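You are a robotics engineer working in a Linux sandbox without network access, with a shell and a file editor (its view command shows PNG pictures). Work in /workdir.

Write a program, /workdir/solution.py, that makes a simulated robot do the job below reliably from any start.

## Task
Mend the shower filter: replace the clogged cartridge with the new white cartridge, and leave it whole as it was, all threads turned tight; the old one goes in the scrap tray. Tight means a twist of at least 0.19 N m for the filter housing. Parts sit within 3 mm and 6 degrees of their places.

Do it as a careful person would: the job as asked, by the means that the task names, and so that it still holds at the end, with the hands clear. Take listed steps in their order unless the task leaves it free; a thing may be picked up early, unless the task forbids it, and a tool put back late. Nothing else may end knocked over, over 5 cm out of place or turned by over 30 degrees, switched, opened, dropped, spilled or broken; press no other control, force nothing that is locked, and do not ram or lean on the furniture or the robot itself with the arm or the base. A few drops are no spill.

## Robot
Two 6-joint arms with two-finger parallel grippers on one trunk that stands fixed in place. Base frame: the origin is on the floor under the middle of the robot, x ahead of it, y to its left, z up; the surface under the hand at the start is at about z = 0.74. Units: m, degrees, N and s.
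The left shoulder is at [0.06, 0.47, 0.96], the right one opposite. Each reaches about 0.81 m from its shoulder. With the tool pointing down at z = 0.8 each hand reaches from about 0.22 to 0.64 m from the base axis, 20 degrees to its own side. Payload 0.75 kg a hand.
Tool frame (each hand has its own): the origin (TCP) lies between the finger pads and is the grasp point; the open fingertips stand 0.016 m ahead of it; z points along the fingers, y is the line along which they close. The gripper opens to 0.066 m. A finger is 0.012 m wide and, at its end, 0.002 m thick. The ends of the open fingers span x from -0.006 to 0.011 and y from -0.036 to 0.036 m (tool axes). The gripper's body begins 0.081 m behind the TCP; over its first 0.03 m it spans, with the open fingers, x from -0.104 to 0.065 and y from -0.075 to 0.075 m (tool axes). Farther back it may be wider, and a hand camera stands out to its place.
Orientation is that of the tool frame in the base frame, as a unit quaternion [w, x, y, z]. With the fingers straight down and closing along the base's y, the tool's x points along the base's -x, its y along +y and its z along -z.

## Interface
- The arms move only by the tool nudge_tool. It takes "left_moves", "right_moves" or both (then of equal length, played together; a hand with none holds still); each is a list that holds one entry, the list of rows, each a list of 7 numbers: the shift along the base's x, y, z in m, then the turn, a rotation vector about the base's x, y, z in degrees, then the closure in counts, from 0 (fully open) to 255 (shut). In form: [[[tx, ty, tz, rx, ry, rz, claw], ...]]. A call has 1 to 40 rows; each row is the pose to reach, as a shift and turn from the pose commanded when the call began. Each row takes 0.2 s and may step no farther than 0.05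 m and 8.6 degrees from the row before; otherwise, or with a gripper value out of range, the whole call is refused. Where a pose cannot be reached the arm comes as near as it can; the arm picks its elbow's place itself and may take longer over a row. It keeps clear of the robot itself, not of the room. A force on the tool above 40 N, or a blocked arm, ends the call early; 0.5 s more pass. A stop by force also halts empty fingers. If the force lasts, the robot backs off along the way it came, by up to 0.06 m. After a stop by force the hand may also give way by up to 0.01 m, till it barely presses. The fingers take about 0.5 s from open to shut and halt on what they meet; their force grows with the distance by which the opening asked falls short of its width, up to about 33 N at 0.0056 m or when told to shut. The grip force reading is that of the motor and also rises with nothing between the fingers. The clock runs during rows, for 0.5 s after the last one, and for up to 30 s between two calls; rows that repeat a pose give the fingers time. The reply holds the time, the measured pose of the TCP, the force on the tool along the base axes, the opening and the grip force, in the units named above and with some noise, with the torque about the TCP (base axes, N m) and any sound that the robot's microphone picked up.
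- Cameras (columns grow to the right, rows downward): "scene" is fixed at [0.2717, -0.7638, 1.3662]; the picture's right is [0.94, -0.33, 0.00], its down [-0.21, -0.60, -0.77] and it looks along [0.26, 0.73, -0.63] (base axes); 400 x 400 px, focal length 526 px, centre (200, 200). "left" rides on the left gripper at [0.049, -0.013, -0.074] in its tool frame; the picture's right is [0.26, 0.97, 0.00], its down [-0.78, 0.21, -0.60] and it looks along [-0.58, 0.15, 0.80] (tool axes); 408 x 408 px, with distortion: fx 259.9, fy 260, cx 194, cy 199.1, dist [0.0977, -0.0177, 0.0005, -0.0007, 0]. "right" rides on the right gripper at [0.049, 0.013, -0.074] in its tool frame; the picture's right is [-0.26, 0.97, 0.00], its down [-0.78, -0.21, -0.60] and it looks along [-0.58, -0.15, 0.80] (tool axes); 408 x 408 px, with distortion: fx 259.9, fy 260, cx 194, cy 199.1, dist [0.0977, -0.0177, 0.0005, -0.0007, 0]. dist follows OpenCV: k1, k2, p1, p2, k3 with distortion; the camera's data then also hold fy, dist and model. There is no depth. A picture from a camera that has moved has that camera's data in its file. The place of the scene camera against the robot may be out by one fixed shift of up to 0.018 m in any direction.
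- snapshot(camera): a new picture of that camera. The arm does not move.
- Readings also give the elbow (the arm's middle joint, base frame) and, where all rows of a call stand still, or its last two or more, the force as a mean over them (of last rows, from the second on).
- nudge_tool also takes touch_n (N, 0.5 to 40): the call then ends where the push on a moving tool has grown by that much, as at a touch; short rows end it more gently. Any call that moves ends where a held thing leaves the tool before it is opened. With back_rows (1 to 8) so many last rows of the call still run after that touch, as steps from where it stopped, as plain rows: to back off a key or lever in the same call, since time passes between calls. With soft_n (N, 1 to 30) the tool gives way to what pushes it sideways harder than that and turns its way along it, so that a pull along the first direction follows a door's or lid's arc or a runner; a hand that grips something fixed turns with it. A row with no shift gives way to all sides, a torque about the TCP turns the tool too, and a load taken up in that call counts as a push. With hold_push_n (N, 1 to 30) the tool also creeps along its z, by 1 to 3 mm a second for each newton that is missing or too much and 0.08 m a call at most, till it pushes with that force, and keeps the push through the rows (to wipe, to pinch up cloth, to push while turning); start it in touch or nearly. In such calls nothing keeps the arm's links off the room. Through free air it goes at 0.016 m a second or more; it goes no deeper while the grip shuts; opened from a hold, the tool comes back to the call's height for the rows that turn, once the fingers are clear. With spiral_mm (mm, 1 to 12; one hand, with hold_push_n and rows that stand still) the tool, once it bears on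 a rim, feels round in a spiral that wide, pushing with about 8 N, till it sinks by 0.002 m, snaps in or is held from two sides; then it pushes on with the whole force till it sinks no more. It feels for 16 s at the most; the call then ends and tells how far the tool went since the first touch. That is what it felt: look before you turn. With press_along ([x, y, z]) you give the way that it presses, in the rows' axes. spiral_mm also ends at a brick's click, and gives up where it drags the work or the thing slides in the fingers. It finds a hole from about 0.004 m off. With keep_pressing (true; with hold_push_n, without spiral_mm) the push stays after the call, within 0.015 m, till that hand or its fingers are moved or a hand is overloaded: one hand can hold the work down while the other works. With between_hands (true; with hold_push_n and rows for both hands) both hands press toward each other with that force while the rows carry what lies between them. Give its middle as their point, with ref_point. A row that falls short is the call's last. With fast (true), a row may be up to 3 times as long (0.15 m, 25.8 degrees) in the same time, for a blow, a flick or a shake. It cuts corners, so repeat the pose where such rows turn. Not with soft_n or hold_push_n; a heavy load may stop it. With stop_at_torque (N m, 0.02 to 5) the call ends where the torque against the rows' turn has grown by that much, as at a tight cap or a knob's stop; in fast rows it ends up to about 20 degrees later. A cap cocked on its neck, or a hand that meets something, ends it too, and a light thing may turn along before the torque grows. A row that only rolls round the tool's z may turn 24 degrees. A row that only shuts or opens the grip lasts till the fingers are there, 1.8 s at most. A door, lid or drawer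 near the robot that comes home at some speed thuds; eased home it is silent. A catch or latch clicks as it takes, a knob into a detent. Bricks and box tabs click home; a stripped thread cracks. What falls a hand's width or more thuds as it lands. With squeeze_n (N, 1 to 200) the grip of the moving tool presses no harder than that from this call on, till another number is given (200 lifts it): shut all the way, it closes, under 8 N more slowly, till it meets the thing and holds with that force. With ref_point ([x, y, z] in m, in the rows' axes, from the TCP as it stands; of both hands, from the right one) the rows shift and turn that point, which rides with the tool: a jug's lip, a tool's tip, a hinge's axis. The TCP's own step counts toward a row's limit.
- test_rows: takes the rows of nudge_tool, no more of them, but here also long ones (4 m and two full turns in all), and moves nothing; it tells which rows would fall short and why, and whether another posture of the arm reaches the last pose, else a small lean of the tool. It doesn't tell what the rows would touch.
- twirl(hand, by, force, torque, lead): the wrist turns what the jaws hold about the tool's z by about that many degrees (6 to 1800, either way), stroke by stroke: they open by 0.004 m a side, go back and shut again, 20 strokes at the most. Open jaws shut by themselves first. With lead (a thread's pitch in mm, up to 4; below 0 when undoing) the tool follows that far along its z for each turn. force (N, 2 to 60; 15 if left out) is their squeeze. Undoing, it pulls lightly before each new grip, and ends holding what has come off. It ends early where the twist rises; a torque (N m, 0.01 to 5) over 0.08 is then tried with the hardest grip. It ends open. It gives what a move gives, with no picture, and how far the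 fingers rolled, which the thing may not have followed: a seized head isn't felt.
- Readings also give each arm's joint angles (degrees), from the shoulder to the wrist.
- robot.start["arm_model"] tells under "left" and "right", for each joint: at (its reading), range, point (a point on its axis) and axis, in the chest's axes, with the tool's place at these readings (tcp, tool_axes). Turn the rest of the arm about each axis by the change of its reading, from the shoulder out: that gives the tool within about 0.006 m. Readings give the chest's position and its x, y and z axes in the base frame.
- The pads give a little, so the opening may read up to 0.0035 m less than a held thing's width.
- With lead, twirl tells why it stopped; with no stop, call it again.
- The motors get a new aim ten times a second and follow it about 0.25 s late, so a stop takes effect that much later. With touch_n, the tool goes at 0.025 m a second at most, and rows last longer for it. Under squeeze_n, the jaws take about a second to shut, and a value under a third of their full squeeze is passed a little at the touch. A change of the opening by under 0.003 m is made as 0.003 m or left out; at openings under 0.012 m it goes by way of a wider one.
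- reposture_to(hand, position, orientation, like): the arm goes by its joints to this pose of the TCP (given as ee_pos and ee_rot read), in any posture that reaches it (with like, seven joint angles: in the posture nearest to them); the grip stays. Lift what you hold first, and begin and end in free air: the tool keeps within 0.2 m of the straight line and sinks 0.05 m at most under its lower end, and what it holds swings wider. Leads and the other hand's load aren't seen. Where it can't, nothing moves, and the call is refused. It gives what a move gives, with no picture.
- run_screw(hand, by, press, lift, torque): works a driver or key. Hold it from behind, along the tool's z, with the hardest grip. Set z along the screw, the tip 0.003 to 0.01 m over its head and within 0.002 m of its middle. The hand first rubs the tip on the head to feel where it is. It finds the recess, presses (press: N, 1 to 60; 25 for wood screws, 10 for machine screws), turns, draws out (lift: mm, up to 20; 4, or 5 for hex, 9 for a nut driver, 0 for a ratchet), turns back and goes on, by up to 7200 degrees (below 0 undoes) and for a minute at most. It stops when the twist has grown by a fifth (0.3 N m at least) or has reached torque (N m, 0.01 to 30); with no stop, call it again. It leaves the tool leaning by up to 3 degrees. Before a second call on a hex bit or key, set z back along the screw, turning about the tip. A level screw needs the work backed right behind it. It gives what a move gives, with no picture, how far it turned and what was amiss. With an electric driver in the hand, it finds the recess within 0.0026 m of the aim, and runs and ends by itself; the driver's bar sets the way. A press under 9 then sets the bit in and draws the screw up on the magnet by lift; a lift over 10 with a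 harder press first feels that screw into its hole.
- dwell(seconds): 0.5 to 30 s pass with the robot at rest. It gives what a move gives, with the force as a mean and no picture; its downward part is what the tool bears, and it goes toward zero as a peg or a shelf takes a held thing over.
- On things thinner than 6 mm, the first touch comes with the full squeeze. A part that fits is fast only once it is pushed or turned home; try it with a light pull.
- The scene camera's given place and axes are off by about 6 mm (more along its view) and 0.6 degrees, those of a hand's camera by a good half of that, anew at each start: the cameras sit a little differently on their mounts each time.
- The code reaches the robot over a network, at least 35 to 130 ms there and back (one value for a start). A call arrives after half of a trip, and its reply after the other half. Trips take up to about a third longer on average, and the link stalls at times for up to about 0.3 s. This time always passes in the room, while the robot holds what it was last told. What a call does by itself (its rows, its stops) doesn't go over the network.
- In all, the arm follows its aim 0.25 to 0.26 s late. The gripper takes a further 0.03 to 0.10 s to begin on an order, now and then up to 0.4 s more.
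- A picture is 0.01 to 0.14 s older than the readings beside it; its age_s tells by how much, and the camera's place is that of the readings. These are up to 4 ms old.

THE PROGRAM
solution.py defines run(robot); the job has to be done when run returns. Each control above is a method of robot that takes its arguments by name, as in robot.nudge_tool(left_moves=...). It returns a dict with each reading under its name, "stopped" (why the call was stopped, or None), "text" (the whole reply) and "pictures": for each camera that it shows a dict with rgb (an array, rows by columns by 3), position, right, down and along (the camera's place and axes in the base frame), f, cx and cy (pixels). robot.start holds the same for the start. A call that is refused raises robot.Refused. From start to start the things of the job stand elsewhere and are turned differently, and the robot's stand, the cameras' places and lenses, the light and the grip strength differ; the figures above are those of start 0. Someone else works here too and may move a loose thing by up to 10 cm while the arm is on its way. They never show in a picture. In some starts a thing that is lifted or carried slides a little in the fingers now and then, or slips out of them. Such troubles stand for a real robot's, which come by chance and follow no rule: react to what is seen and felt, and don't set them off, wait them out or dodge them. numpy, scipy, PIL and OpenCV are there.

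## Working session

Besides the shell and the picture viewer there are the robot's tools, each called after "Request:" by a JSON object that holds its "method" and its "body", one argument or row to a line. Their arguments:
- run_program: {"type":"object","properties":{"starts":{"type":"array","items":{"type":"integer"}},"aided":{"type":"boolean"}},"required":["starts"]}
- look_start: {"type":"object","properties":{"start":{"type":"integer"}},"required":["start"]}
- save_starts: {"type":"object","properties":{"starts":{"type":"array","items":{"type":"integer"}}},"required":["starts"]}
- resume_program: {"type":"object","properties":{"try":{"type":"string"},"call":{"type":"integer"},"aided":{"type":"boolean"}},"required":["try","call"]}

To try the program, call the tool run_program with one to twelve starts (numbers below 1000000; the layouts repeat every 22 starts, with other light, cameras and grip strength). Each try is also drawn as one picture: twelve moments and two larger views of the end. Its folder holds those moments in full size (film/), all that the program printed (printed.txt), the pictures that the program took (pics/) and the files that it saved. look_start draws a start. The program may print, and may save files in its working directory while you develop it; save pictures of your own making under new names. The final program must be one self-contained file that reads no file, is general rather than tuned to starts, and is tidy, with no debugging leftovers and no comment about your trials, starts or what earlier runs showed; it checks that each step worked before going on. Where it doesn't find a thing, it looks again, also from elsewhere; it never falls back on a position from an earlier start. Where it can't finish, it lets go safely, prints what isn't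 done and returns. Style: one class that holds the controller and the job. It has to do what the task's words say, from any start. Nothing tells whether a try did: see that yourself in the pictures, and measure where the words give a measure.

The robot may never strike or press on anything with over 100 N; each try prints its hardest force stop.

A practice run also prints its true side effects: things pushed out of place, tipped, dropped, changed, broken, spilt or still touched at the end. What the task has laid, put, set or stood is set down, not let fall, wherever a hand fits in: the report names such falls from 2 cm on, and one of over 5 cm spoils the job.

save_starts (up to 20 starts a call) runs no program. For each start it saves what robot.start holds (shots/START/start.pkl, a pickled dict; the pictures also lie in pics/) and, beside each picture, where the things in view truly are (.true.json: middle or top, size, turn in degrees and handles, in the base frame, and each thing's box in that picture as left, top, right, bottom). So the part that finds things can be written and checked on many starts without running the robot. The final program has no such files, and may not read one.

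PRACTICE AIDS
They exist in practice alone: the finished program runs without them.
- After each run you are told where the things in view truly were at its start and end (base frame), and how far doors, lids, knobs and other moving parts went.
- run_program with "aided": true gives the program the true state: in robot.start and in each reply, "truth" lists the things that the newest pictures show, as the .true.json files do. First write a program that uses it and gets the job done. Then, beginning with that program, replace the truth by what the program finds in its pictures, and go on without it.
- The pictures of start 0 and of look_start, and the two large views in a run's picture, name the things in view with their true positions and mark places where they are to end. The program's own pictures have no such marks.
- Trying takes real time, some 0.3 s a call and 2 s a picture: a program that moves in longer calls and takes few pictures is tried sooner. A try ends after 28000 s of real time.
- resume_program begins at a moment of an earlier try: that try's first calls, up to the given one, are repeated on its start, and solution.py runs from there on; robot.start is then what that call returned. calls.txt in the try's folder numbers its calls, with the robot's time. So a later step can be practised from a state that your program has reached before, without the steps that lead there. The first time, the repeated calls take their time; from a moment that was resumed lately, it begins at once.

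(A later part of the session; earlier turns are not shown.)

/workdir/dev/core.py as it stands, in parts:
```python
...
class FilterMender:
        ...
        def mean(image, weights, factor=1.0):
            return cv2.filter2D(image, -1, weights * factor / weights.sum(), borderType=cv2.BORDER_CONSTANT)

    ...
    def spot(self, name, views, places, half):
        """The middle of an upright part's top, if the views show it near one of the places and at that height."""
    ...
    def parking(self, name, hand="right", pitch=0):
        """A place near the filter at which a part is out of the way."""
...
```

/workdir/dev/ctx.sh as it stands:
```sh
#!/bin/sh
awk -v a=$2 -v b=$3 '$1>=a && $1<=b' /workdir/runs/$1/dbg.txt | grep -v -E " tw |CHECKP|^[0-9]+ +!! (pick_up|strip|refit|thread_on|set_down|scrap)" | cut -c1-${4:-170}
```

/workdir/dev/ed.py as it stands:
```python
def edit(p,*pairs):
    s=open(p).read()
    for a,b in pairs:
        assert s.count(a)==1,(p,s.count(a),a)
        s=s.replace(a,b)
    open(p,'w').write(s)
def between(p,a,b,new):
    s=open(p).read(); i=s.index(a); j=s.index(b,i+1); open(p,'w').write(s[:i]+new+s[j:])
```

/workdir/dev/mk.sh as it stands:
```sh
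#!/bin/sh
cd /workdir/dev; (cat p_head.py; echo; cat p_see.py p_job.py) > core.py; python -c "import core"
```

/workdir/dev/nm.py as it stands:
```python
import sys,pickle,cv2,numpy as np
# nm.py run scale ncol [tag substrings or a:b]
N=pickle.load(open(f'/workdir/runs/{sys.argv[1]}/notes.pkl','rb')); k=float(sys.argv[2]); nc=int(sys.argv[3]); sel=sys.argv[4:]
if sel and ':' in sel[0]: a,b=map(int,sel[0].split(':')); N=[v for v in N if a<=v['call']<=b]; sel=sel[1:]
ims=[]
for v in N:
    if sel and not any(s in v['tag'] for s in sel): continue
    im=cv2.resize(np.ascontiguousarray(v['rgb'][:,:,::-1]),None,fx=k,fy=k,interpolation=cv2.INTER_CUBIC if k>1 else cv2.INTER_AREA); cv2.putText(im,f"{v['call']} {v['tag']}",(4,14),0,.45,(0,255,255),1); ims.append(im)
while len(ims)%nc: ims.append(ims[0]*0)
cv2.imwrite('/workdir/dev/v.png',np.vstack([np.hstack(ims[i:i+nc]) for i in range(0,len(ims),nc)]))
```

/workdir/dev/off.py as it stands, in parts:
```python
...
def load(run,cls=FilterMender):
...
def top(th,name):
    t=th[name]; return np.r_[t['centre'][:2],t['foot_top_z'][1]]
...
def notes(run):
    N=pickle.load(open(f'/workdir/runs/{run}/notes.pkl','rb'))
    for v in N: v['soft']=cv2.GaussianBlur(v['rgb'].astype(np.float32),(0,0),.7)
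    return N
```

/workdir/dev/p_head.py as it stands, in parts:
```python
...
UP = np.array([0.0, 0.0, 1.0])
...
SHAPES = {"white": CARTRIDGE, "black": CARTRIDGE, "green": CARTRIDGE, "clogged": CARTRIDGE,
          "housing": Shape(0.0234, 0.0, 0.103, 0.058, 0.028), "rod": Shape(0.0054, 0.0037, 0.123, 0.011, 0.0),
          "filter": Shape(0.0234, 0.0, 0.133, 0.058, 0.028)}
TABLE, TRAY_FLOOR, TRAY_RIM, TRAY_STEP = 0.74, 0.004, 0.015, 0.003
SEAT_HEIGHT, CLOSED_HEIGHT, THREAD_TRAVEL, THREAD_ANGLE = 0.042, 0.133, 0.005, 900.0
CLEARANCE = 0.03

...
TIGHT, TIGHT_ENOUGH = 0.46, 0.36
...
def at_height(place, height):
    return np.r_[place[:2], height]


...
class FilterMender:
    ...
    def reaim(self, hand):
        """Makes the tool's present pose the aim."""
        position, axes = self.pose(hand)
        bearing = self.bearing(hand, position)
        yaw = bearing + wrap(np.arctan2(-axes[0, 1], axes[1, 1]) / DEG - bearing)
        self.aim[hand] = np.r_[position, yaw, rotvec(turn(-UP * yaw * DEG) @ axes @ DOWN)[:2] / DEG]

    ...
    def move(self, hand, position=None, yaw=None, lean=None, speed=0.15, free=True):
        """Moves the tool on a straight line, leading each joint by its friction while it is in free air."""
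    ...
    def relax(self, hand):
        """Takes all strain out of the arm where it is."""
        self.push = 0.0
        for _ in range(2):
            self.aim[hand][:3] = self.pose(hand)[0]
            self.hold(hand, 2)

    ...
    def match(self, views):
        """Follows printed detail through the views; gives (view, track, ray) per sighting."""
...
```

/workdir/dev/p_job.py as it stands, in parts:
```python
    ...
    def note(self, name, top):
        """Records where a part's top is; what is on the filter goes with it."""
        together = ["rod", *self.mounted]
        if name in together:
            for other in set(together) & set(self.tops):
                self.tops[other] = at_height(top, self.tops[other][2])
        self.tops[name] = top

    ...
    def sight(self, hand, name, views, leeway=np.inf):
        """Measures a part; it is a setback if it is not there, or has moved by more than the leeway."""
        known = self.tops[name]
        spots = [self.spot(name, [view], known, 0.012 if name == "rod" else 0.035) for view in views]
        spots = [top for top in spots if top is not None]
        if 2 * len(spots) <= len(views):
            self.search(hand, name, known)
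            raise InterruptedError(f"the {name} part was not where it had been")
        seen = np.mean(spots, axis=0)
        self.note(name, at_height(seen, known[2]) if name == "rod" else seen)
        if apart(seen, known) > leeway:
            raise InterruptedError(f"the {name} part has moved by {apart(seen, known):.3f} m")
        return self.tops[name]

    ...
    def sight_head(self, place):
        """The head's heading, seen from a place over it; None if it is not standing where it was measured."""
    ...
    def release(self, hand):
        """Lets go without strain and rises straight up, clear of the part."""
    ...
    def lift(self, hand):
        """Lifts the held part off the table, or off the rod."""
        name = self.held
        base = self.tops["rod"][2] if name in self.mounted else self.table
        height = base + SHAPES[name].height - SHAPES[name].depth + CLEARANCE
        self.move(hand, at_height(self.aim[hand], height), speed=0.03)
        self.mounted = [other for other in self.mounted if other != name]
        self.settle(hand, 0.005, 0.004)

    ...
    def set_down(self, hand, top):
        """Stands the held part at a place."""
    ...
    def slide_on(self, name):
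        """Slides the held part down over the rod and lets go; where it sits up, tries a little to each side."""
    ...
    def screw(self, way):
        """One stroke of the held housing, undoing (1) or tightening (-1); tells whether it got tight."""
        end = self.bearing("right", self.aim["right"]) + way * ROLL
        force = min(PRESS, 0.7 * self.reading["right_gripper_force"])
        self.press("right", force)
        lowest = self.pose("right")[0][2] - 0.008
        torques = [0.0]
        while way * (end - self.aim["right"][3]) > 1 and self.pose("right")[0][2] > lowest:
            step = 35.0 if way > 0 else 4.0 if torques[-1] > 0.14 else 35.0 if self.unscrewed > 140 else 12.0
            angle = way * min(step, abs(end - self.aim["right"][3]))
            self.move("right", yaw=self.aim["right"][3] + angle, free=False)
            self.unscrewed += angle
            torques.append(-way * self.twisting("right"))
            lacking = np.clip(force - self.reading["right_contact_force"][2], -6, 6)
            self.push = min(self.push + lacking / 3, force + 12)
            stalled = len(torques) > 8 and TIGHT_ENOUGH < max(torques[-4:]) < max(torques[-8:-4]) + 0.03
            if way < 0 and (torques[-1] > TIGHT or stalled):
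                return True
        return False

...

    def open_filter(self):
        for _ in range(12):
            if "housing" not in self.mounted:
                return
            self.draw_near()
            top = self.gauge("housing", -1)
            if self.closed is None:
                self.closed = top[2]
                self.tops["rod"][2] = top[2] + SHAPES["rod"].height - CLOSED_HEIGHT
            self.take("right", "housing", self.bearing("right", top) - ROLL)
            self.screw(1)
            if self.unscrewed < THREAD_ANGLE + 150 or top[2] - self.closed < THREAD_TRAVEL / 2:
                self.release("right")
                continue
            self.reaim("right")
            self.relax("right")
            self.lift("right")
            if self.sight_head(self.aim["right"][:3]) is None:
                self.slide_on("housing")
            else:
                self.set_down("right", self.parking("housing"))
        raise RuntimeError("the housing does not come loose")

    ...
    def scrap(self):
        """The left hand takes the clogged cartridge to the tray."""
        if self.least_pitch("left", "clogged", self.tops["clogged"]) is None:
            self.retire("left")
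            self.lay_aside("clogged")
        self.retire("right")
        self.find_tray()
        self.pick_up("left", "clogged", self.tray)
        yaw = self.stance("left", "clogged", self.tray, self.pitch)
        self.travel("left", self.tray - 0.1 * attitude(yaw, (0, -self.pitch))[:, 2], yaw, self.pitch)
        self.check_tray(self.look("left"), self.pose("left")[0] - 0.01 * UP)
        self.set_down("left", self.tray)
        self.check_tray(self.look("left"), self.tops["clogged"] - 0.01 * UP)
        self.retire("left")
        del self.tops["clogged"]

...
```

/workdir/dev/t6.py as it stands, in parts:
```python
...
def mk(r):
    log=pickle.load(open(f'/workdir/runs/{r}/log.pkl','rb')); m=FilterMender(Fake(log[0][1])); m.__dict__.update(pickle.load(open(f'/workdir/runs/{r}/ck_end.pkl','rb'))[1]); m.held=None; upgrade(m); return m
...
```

View /workdir/dev/v.png

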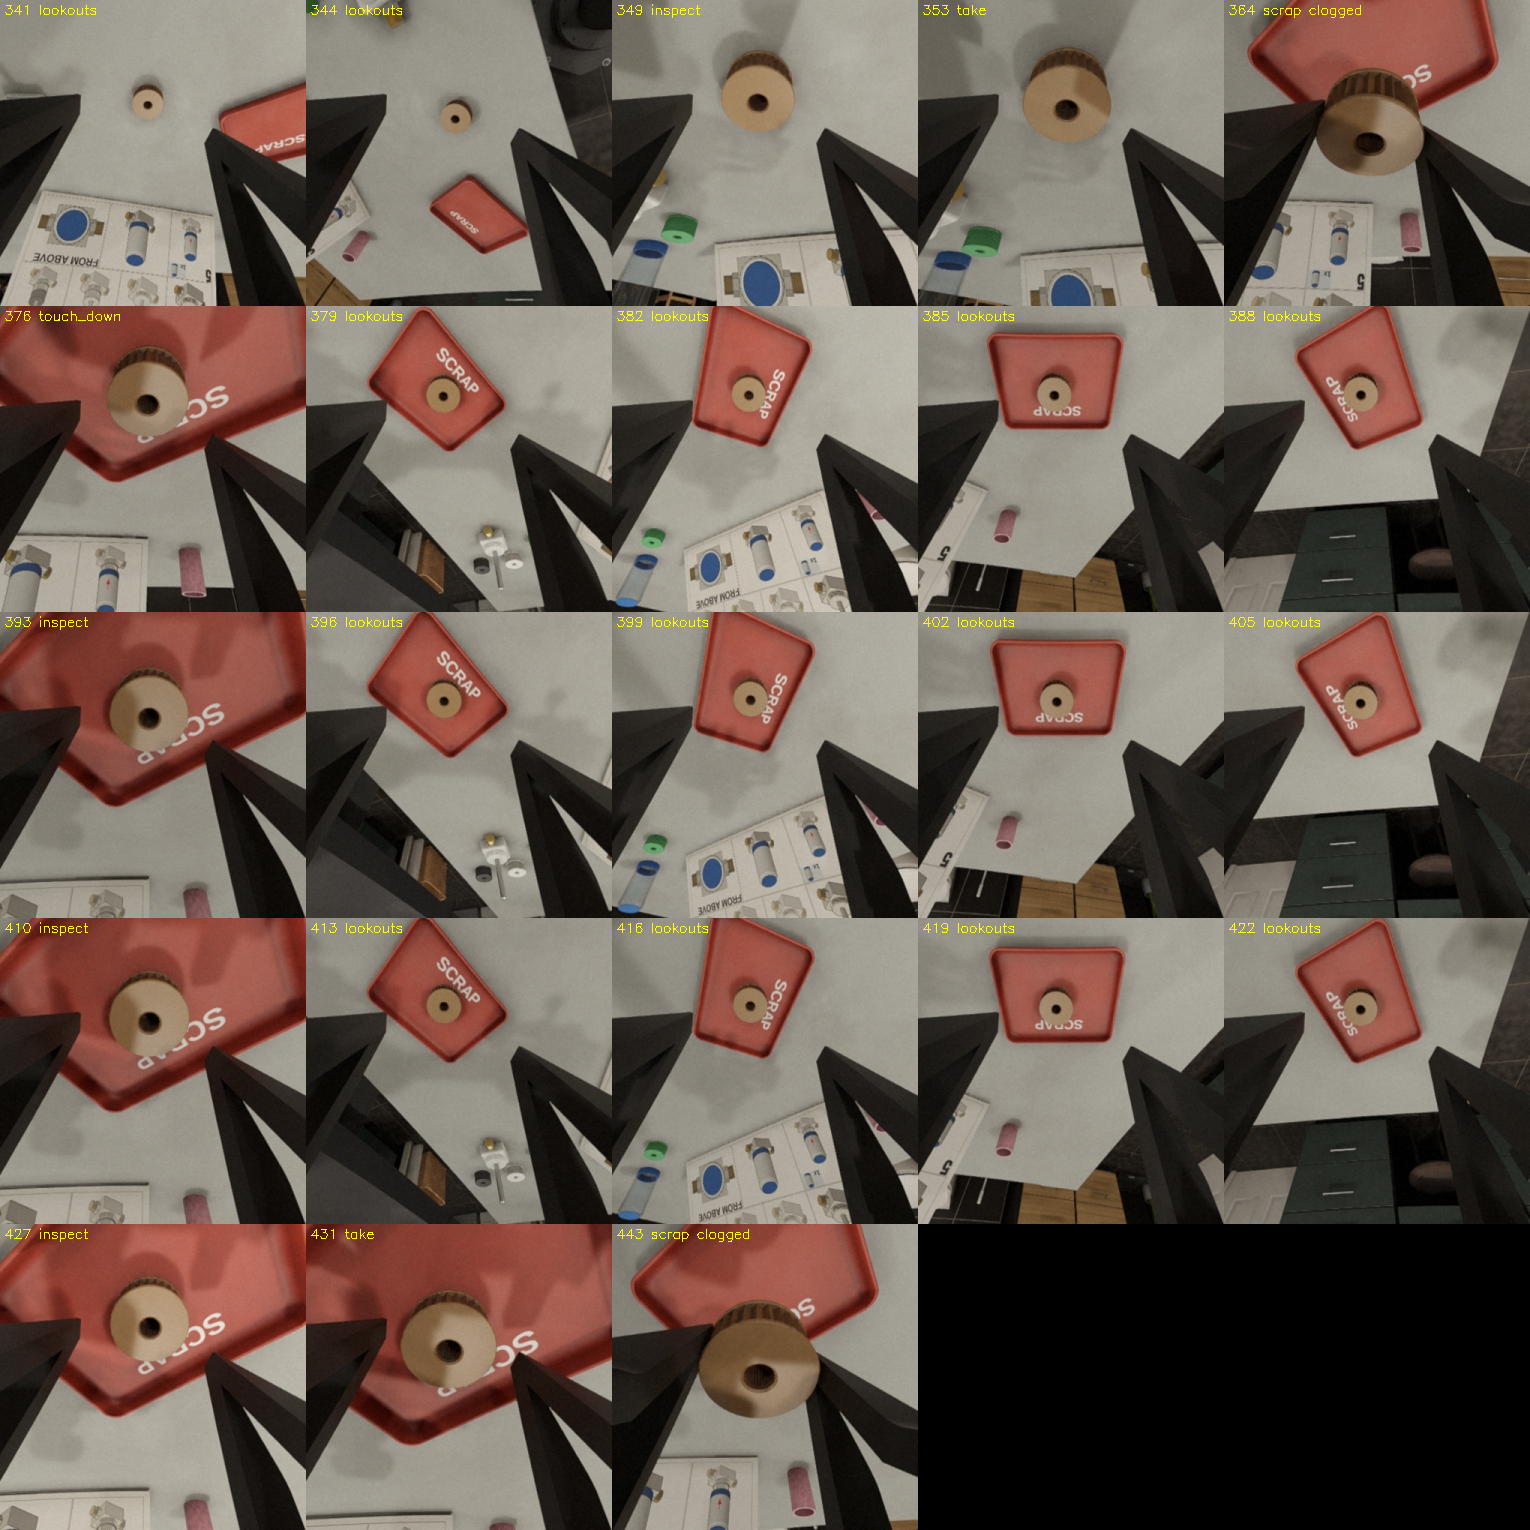

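```bash
cd /workdir/dev && ./ctx.sh 028_start62 585 640 190; echo; ./ctx.sh 028_start62 338 356 190;  echo; ./ctx.sh 028_start65 380 397 190; echo; ./ctx.sh 028_start72 328 352 190; ./ctx.sh 028_start72 622 650 190; python nm.py 028_start62 1 4 596:625
```

```text
586       spot housing 1 [ 339.8 -202.7  844.9] [0.91 0.76] err [-3.2 -4.7  2.9]
586     close_on right housing [ 339.8 -202.7  816.9]
587      lower right 0.817 0.027
589       = False tcp [ 339.1 -202.9  814.3] err [-0.7 -0.3 -2.6] F [0.6, 0.9, 3.4] w 0.0657 0.1 
593      = None tcp [ 339.7 -202.5  815.7] err [ 0.  0. -0.] F [2.2, 1.6, -0.6] w 0.0574 27.0 filter housing [ 343 -198  791] y20 t0
593     = None tcp [ 339.7 -202.5  815.7] err [ 0.  0. -0.] F [2.2, 1.6, -0.6] w 0.0574 27.0 filter housing [ 343 -198  791] y20 t0
593    lift right
594     = None tcp [ 340.1 -202.3  844.2] err [ 0.3  0.2 -0.2] F [0.3, 0.6, -5.9] w 0.0574 26.5 filter housing [ 344 -198  820] y20 t0
594   sight_head [ 452.1 -129.5  969.9]
598      marks brass 1 ([ 446.1 -128.   754.5] 46) 0.34 [ 452.1 -129.5  864.9] head [ 453 -125  801] y-130 t0
601      marks brass 1 ([ 450.6 -129.5  754.5] 52) 0.58 [ 452.1 -129.5  864.9] head [ 453 -125  801] y-130 t0
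601   slide_on housing
601    offset_in_hand right
603       spot housing 1 [ 451.8 -128.3  998.4] [0.7  0.76] err [-3.2 -5.3  1.4]
603     = [-0.4  0.7 28.6] tcp [ 452.3 -129.   969.8] err [ 0.1  0.5 -0.2] F [4.8, 4.8, 0.8] w 0.0574 26.9 filter housing [ 455 -123  946] y-37 t0
605    lower right 0.831
608     = True tcp [ 457.7 -132.5  929.9] err [ 5.1 -2.3  5.5] F [2.1, 1.7, 8.4] w 0.0574 26.8 filter housing [ 459 -127  906] y-37 t5
608    offset_in_hand right
610       spot housing 1 None [0.38 0.31] 
610     !! offset_in_hand InterruptedError the housing part sits askew in the fingers
610    !! slide_on InterruptedError the housing part sits askew in the fingers
610 PRINT Setback: the housing part sits askew in the fingers
610 recover
610  set_down right [ 490.  -260.   842.5]
613   touch_down right [ 490.  -260.   842.5]
613    lower right 0.784
618     = True tcp [ 491.3 -260.7  817.1] err [ 1.3 -0.7  2.6] F [-0.2, 0.0, 8.1] w 0.0574 26.5 filter housing [ 494 -255  794] y-37 t5
618    release right
624      spot housing 1 [ 486.4 -259.3  844. ] [0.9  0.64] err [-3.6 -5.3  2. ]
624 refit
624  thread_on housing
624   gauge green 1
634      spot green 1 [ 451.  -128.6  859.2] [1.12 0.92] err [-2.  -3.6  2.2]
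634      spot green 1 [ 450.6 -130.3  859.8] [1.01 0.92] err [-2.4 -5.3  2.8]
634      spot green 1 [ 452.  -129.3  859.6] [1.08 0.94] err [-1.  -4.3  2.6]
634   pick_up right housing
634    take right housing 26.284 0
638       spot housing 1 [ 485.9 -259.8  844.7] [0.92 0.74] err [-4.1 -5.8  2.7]

340  find_tray
340  pick_up left clogged [521.9 184.1 769. ]
340   take left clogged -70.334 10
343      spot clogged 1 None [0 0] 
343    search left clogged [444.7   6.3 766.9]
355       spot clogged 4 [394.   53.5 765.3] [0.96 0.72] err [13.   9.5  0.3]
355    !! take InterruptedError the clogged part was not where it had been
355 PRINT Setback: the clogged part was not where it had been
355 recover
355 scrap

381  find_tray
381  pick_up left clogged [478.5  93.4 769. ]
381   take left clogged -59.020 0
384      spot clogged 1 None [0.37 0.31] 
384    search left clogged [359.7 -29.2 761. ]
396       spot clogged 4 [366.8 -32.1 769. ] [1.06 0.9 ] err [-0.2  4.9  4. ]
396    !! take InterruptedError the clogged part was not where it had been
396 PRINT Setback: the clogged part was not where it had been
396 recover
396 scrap

332     = None tcp [ 512.4 -281.5  802.4] err [-0.  -0.1 -0.1] F [2.6, 0.7, 0.1] w 0.0459 28.4 clogged cartridge [ 516 -275  795] y-67 t0
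332    = None tcp [ 512.4 -281.5  802.4] err [-0.  -0.1 -0.1] F [2.6, 0.7, 0.1] w 0.0459 28.4 clogged cartridge [ 516 -275  795] y-67 t0
332   lift right
333    >> nudge_tool ['stopped in row 10 (right hand): the held thing left the tool; the commanded pose is now the measured one']
333    !! lift InterruptedError stopped in row 10 (right hand): the held thing left the tool; the commanded pose is now the measured one
333 PRINT Setback: stopped in row 10 (right hand): the held thing left the tool; the commanded pose is now the measured one
333 recover
333  release right
337  search right clogged [ 510.5 -283.1  846.8]
350     spot clogged 4 [ 511.3 -283.   804. ] [0.77 0.77] err [-2.7 -7.  -3. ]
350 strip
350  pick_up right clogged [430.  -30.  761.7]
350   take right clogged 22.536 0
628      = None tcp [ 561.1 -412.6  810.9] err [ 0.  -0.   0.1] F [5.6, 0.3, 0.6] w 0.0572 28.4 filter housing [ 565 -406  792] y27 t0
628     = None tcp [ 561.1 -412.6  810.9] err [ 0.  -0.   0.1] F [5.6, 0.3, 0.6] w 0.0572 28.4 filter housing [ 565 -406  792] y27 t0
628    lift right
629     = None tcp [ 559.8 -413.   842.2] err [-1.3 -0.4  0.5] F [2.1, 0.8, -5.7] w 0.0572 27.9 filter housing [ 563 -406  823] y27 t0
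629   sight_head [ 511.1 -283.3  965.4]
630    >> nudge_tool ['stopped in row 11 (right hand): the held thing left the tool; the commanded pose is now the measured one']
630    !! sight_head InterruptedError stopped in row 11 (right hand): the held thing left the tool; the commanded pose is now the measured one
630 PRINT Setback: stopped in row 11 (right hand): the held thing left the tool; the commanded pose is now the measured one
630 recover
630  release right
634  search right housing [ 562.2 -412.7  931.5]
646     spot housing 4 [ 554.7 -399.2  840. ] [1.14 0.81] err [-3.3 -7.2 -2. ]
646 refit
646  thread_on housing
646   gauge green 1
```

View /workdir/dev/v.png

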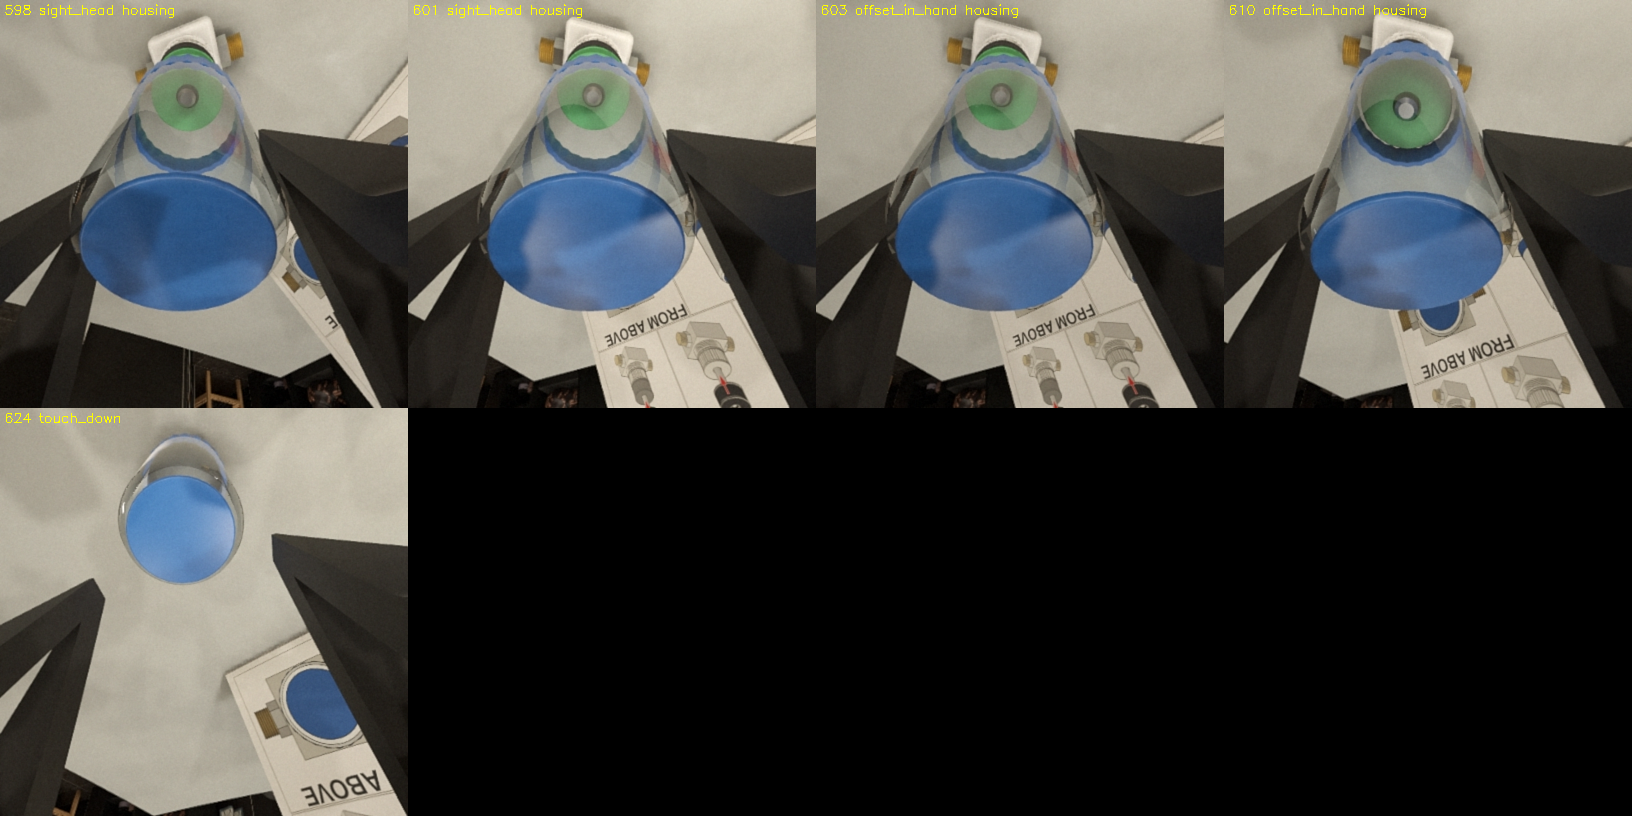

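```bash
cd /workdir/dev && cat > e11.py <<'EOF'
from ed import *
edit('p_head.py',
('''SEAT_HEIGHT, CLOSED_HEIGHT, THREAD_TRAVEL, THREAD_ANGLE = 0.042, 0.133, 0.005, 900.0
''','''SEAT_HEIGHT, CLOSED_HEIGHT = 0.042, 0.133
THREAD_TRAVEL, THREAD_ANGLE, FREE_ANGLE = 0.005, 900.0, 1050.0
'''))
edit('p_job.py',
('''        spots = [self.spot(name, [view], known, 0.012 if name == "rod" else 0.035) for view in views]
''','''        places, half = (known, 0.012) if name == "rod" else (known + np.outer([0, -0.007, 0.007], UP), 0.035)
        spots = [self.spot(name, [view], places, half) for view in views]
'''),
('''        height = base + SHAPES[name].height - SHAPES[name].depth + CLEARANCE
        self.move(hand, at_height(self.aim[hand], height), speed=0.03)
''','''        height = max(base + SHAPES[name].height - SHAPES[name].depth, self.aim[hand][2]) + CLEARANCE
        self.move(hand, at_height(self.aim[hand], height), speed=0.03)
'''),
('''        self.set_down("left", self.tray)
''','''        self.set_down("left", at_height(self.tray, self.tops["clogged"][2] + TRAY_FLOOR))
'''),
('''tells whether it got tight."""''','''tells whether it turns no farther."""'''),
('''            if way < 0 and (torques[-1] > TIGHT or stalled):
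''','''            breaking_away = way > 0 and self.unscrewed < THREAD_ANGLE / 3
            if (torques[-1] > TIGHT or stalled) and not breaking_away:
'''),
('''            self.screw(1)
            if self.unscrewed < THREAD_ANGLE + 150 or top[2] - self.closed < THREAD_TRAVEL / 2:
                self.release("right")
                continue
            self.reaim("right")
            self.relax("right")
            self.lift("right")
            if self.sight_head(self.aim["right"][:3]) is None:
                self.slide_on("housing")
            else:
                self.set_down("right", self.parking("housing"))
''','''            risen = top[2] - self.closed > THREAD_TRAVEL / 2
            jammed = (self.unscrewed < FREE_ANGLE or not risen) and self.screw(1)
            if risen and (jammed or self.unscrewed >= FREE_ANGLE):
                self.lift_off()
            else:
                self.release("right")
'''),
('''    def open_filter(self):
''','''    def lift_off(self):
        """Lifts the undone housing off and parks it; puts it down again if the head has come along."""
        self.reaim("right")
        self.relax("right")
        self.note("housing", at_height(self.aim["right"], self.tops["housing"][2]))
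        self.lift("right")
        if self.sight_head(self.aim["right"][:3]) is None:
            self.slide_on("housing")
        else:
            self.set_down("right", self.parking("housing"))

    def open_filter(self):
'''))
EOF
python e11.py && ./mk.sh
cat > t15.py <<'EOF'
from t6 import *
import re
NAMES={'housing':'filter housing','rod':'filter head','white':'white cartridge','black':'black cartridge','green':'green cartridge','clogged':'clogged cartridge'}
# compare one-height and three-height sightings on gauge/inspect views
out=[]
for r in sorted(glob.glob('/workdir/runs/028_*'))[::2]+['/workdir/runs/028_start70']:
    run=r[14:]; m=mk(run); N=notes(run)
    L=[l for l in open(r+'/dbg.txt') if re.match(r'\d+ +spot \w+ 1 ',l)]
    seen={}
    for l in L: w=l.split(); seen.setdefault(int(w[0]),w[2])
    for v in N:
        if v['tag'].split()[0] not in('inspect','take','touch_down') or v['call'] not in seen or v['held']: continue
        name=seen[v['call']]; known=v['tops'][name]; t0=time.time()
        a=m.spot(name,[v],known,.035); sa=m.score[0]
        b=m.spot(name,[v],known+np.outer([0,-.007,.007],UP),.035); sb=m.score[0]
        if a is None or b is None or np.abs(a-b).max()>.001: print(run,v['call'],name,None if a is None else (a*1000).round(1),round(sa,2),None if b is None else (b*1000).round(1),round(sb,2))
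        else: out.append(np.r_[(b-a)*1000,sa,sb])
out=np.array(out); print(len(out),out.std(0).round(2),out.mean(0).round(2),out[:,3:].min(0),time.time()-t0)
EOF
python t15.py
```

```text
028_start63 297 green [ 380.1 -127.6  762.8] 1.15 [ 380.5 -127.6  763.8] 1.18
028_start65 312 green [ 532.8 -269.9  763.1] 1.1 [ 533.2 -270.1  764.1] 1.16
028_start65 384 clogged None 0.37 [366.8 -31.2 771.5] 1.1
028_start65 865 housing [ 454.4 -160.8  870.3] 1.0 [ 455.1 -160.5  868.9] 1.01
028_start65 895 housing [ 519.2 -120.6  869.4] 0.89 [ 519.6 -120.4  868.4] 0.93
028_start69 189 housing [ 417.6 -102.8  874.5] 1.16 [ 417.8 -102.3  875.7] 1.17
028_start69 709 green [ 507.5 -220.   763.5] 1.1 [ 507.4 -219.6  764.6] 1.16
028_start69 960 housing [ 416.2 -125.8  873. ] 0.93 [ 415.4 -125.4  870.7] 0.97
028_start69 995 housing [ 414.5 -125.1  874.7] 0.85 [ 416.  -125.3  869.2] 0.96
028_start69 1010 housing [ 415.5 -125.8  872.2] 0.92 [ 415.9 -125.1  869.5] 0.96
028_start69 1075 housing [464.5 -63.  871. ] 0.95 [465.  -62.5 869.5] 0.95
028_start71 280 black [ 505.4 -295.3  834.1] 0.54 [ 505.9 -295.2  833. ] 0.54
028_start71 388 white [ 367.7 -394.6  767.9] 1.02 [ 367.2 -394.6  769. ] 1.03
028_start70 230 housing [ 568.5 -371.8  845.4] 0.99 [ 568.  -371.5  847.1] 1.01
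028_start70 332 clogged None 0.31 [442.4   7.1 776.6] 0.64
028_start70 376 clogged None 0.39 [509.  220.5 778.8] 0.91
028_start70 393 clogged None 0.38 [509.5 220.4 778. ] 0.84
028_start70 410 clogged None 0.4 [509.6 220.2 778.1] 0.84
028_start70 427 clogged [511.  220.3 769. ] 0.46 [509.4 220.2 778.4] 0.96
028_start70 431 clogged [511.2 220.  769.7] 0.44 [509.1 220.7 778.8] 0.88
028_start70 457 clogged [507.3 221.4 769.3] 0.42 [505.6 221.5 778.2] 0.86
309 [0.03 0.01 0.07 0.17 0.17] [-0.    0.    0.01  1.01  1.01] [0.5168 0.5168] 0.10045814514160156
```

```bash
cd /workdir/dev && cat > t16.py <<'EOF'
from t6 import *
import re
A=[];B=[]
for r in sorted(glob.glob('/workdir/runs/028_*')+glob.glob('/workdir/runs/027_*')):
    run=r[14:]; m=mk(run); N=[v for v in notes(run) if v['tag'].startswith('gauge')]
    L=[l.split() for l in open(r+'/dbg.txt') if re.match(r'\d+ +spot housing 1 ',l)]; calls={int(w[0]) for w in L}
    ea=[];eb=[]
    for k in range(2,len(N)):
        if N[k]['call'] not in calls or N[k]['call']-N[k-2]['call']>8: continue
        V=N[k-2:k+1]; known=V[-1]['tops']['housing']; t=V[-1]['truth']['filter housing']; t=np.r_[t['centre'][:2],t['foot_top_z'][1]]
        a=[m.spot('housing',[v],known,.035) for v in V]; b=[m.spot('housing',[v],known+np.outer([0,-.007,.007],UP),.035) for v in V]
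        if any(x is None for x in a+b): continue
        ea.append((np.mean(a,0)-t)*1000); eb.append((np.mean(b,0)-t)*1000)
    ea=np.array(ea); eb=np.array(eb); A+=list(ea[1:]-ea[0]); B+=list(eb[1:]-eb[0])
    print(run[4:],(ea[1:,2]-ea[0,2]).round(1),(eb[1:,2]-eb[0,2]).round(1))
print(np.std(A,0),np.std(B,0),np.abs(A).max(0),np.abs(B).max(0))
EOF
python t16.py
```

```text
start41 [-0.1 -0.5 -0.1 -0.3  0.8  1.1  1.1] [ 0.5 -0.1 -0.1 -0.3 -0.6  0.4  0.1]
start42 [0.7 0.3 0.8 0.3 1.8 1.9 2.4] [1.1 0.3 0.8 0.3 0.7 1.2 0.6]
start52 [0.7 0.2 0.8 0.3 1.6 0.8 1.4] [1.8 0.2 0.8 0.3 1.6 0.8 1.4]
start53 [0.6 0.1 0.6 0.4 1.6 1.  1.6] [0.6 0.1 1.1 0.8 0.9 1.  1.6]
start54 [ 0.3 -0.1  0.3  1.7  2.1  1.5  1. ] [0.3 0.9 0.3 0.  0.3 1.5 1. ]
start55 [ 1.3 -0.1  0.2  1.   4.   3.4  4.1] [ 1.9  0.3  0.6  1.   1.8 -0.7  0.3]
start56 [ 0.3 -0.2  0.4  0.1  1.4  1.5  2.1] [ 0.7 -0.2  0.8  0.1  1.4 -0.   0.6]
start57 [0.7 0.1 0.6 0.5 2.4 2.9 2.5] [0.7 0.1 0.6 0.5 0.7 1.3 0.8]
start58 [-0.1 -0.6  0.  -0.1  0.9  1.6  0.8] [ 0.4 -0.2  0.5 -0.1  0.9  0.   0.8]
start59 [ 0.4 -0.1  0.4  0.2  2.6  2.3  1.5] [ 0.4 -0.1  0.8  0.2  0.8  2.3  1.5]
start60 [ 0.4 -0.1  0.5  0.6  2.3  1.1  2.2] [ 0.9 -0.1  0.5  0.6  4.2  0.1  3.2]
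start61 [ 0.7 -0.   0.5  0.1  1.3  0.7  2. ] [0.7 1.5 0.5 0.1 1.3 0.7 0.7]
start60 [ 0.4 -0.1  0.8  1.5  2.5  2.4  2.7] [ 0.4 -0.1  2.3  0.2  2.5  1.1  1.6]
start62 [ 0.3 -0.1  0.2  0.6  2.9  2.3  2.9] [ 0.9  0.3  0.9 -0.3  0.2 -0.4 -1.8]
start63 [ 0.4 -0.2  0.4 -0.   1.   0.6  1.3] [ 0.4  0.2  0.4 -0.   1.   0.6  1.3]
start64 [0.5 0.2 0.6 0.2 1.2 0.7 1. ] [ 0.5 -0.2  0.2 -0.2  0.8  0.3  0.6]
start65 [ 0.4 -0.1  0.4  0.1  1.3  2.8  2.4] [0.6 0.1 1.7 0.3 1.5 1.3 1. ]
start66 [0.9 0.5 0.9 0.5 1.6 1.  1.4] [0.9 0.5 0.9 0.5 1.6 1.  1.4]
start67 [0.6 0.2 0.7 0.2 1.3 0.8 1.2] [ 0.1 -0.7 -0.7 -0.8  0.3 -0.2  0.2]
start68 [ 0.4 -0.1  0.3  0.2  1.3  0.9  1.4] [0.9 0.3 0.7 0.2 1.3 0.9 1.4]
start69 [ 0.4 -0.1  0.5  0.9  0.7  3.   2.5  3.9] [ 0.4 -0.1  0.1  0.5 -1.  -0.2 -0.6 -0.1]
start70 [0.5 0.1 0.9 0.3 2.6 3.3 2.5] [ 0.4 -0.1  0.2 -0.4  0.3  0.9  0.2]
start71 [ 0.6 -0.   0.6  0.2  1.2  1.7  1.2] [ 0.6 -0.   1.   0.2  1.2  1.7  1.2]
start72 [0.6 0.1 0.6 0.1 1.4 1.2 1.5] [0.6 0.1 0.6 0.1 1.4 1.2 1.5]
[0.4396 0.4404 0.9561] [0.4845 0.486  0.7389] [1.0961 1.0287 4.1149] [2.1949 1.3435 4.1889]
```

```bash
cd /workdir/dev && cat > fin.py <<'EOF'
import sys,glob,pickle,re,numpy as np
# end state of aided runs from the last truths, final torques, sounds
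for r in sorted(glob.glob(f'/workdir/runs/{sys.argv[1]}_*')):
    log=pickle.load(open(r+'/log.pkl','rb')); th={}; snd=[]
    for k,(n,x) in enumerate(log):
        for t in x.get('truth',[]): th[t['name']]=t
        s=re.findall(r'(?i)(crack\w*|thud\w*|click\w*|sound[^\n]*)',x.get('text',''))
        if s: snd.append((k,s[0][:40]))
    tw=[l.split() for l in open(r+'/dbg.txt') if ' tw ' in l]
    h=np.array(th['filter head']['centre'])
    print(r[18:],[(round(th[n]['centre'][2]*1000),round(np.linalg.norm((np.array(th[n]['centre'])-h)[:2])*1000)) for n in('white cartridge','black cartridge','green cartridge','filter housing')],[w[2] for w in tw[-3:]],snd[:3])
EOF
python fin.py 028; python fin.py 027
```

```text
start60 [(794, 0), (819, 0), (844, 0), (821, 0)] ['0.39', '0.39', '0.48'] []
start62 [(794, 1), (819, 1), (844, 1), (821, 0)] ['0.43', '0.42', '0.59'] []
start63 [(794, 1), (819, 1), (844, 1), (821, 0)] ['0.36', '0.42', '0.47'] []
start64 [(794, 0), (819, 0), (844, 1), (821, 0)] ['0.40', '0.43', '0.50'] []
start65 [(794, 0), (819, 1), (844, 1), (821, 0)] ['0.39', '0.44', '0.47'] []
start66 [(794, 1), (819, 0), (844, 1), (821, 0)] ['0.40', '0.45', '0.60'] []
start67 [(794, 0), (819, 1), (844, 0), (821, 0)] ['0.43', '0.41', '0.58'] []
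start68 [(794, 1), (819, 1), (844, 1), (821, 0)] ['0.41', '0.43', '0.56'] []
start69 [(794, 0), (819, 0), (844, 0), (821, 0)] ['0.40', '0.42', '0.48'] []
start70 [(794, 1), (819, 0), (844, 0), (821, 0)] ['0.40', '0.43', '0.48'] []
start71 [(794, 1), (819, 1), (844, 0), (821, 0)] ['0.41', '0.44', '0.60'] []
start72 [(794, 1), (819, 0), (844, 0), (821, 0)] ['0.36', '0.42', '0.46'] []
start41 [(794, 1), (819, 0), (844, 0), (821, 0)] ['0.45', '0.45', '0.66'] []
start42 [(794, 1), (819, 1), (844, 1), (821, 0)] ['0.45', '0.45', '0.79'] []
start52 [(794, 1), (819, 1), (844, 1), (821, 0)] ['0.36', '0.36', '0.80'] []
start53 [(794, 1), (819, 0), (844, 0), (821, 0)] ['0.43', '0.30', '0.36'] []
start54 [(794, 1), (819, 1), (844, 1), (821, 0)] ['0.39', '0.41', '0.71'] []
start55 [(794, 0), (819, 0), (844, 0), (821, 0)] ['0.42', '0.42', '0.57'] []
start56 [(794, 1), (819, 0), (844, 0), (821, 0)] ['0.43', '0.41', '0.57'] []
start57 [(794, 0), (819, 0), (844, 0), (821, 0)] ['0.43', '0.44', '0.68'] []
start58 [(794, 0), (819, 0), (844, 0), (821, 0)] ['0.34', '0.39', '0.47'] []
start59 [(794, 1), (819, 1), (844, 1), (821, 0)] ['0.46', '0.46', '0.61'] []
start60 [(794, 0), (819, 1), (844, 0), (821, 0)] ['0.40', '0.38', '0.77'] []
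start61 [(794, 1), (819, 1), (844, 1), (821, 0)] ['0.41', '0.43', '0.48'] []
```

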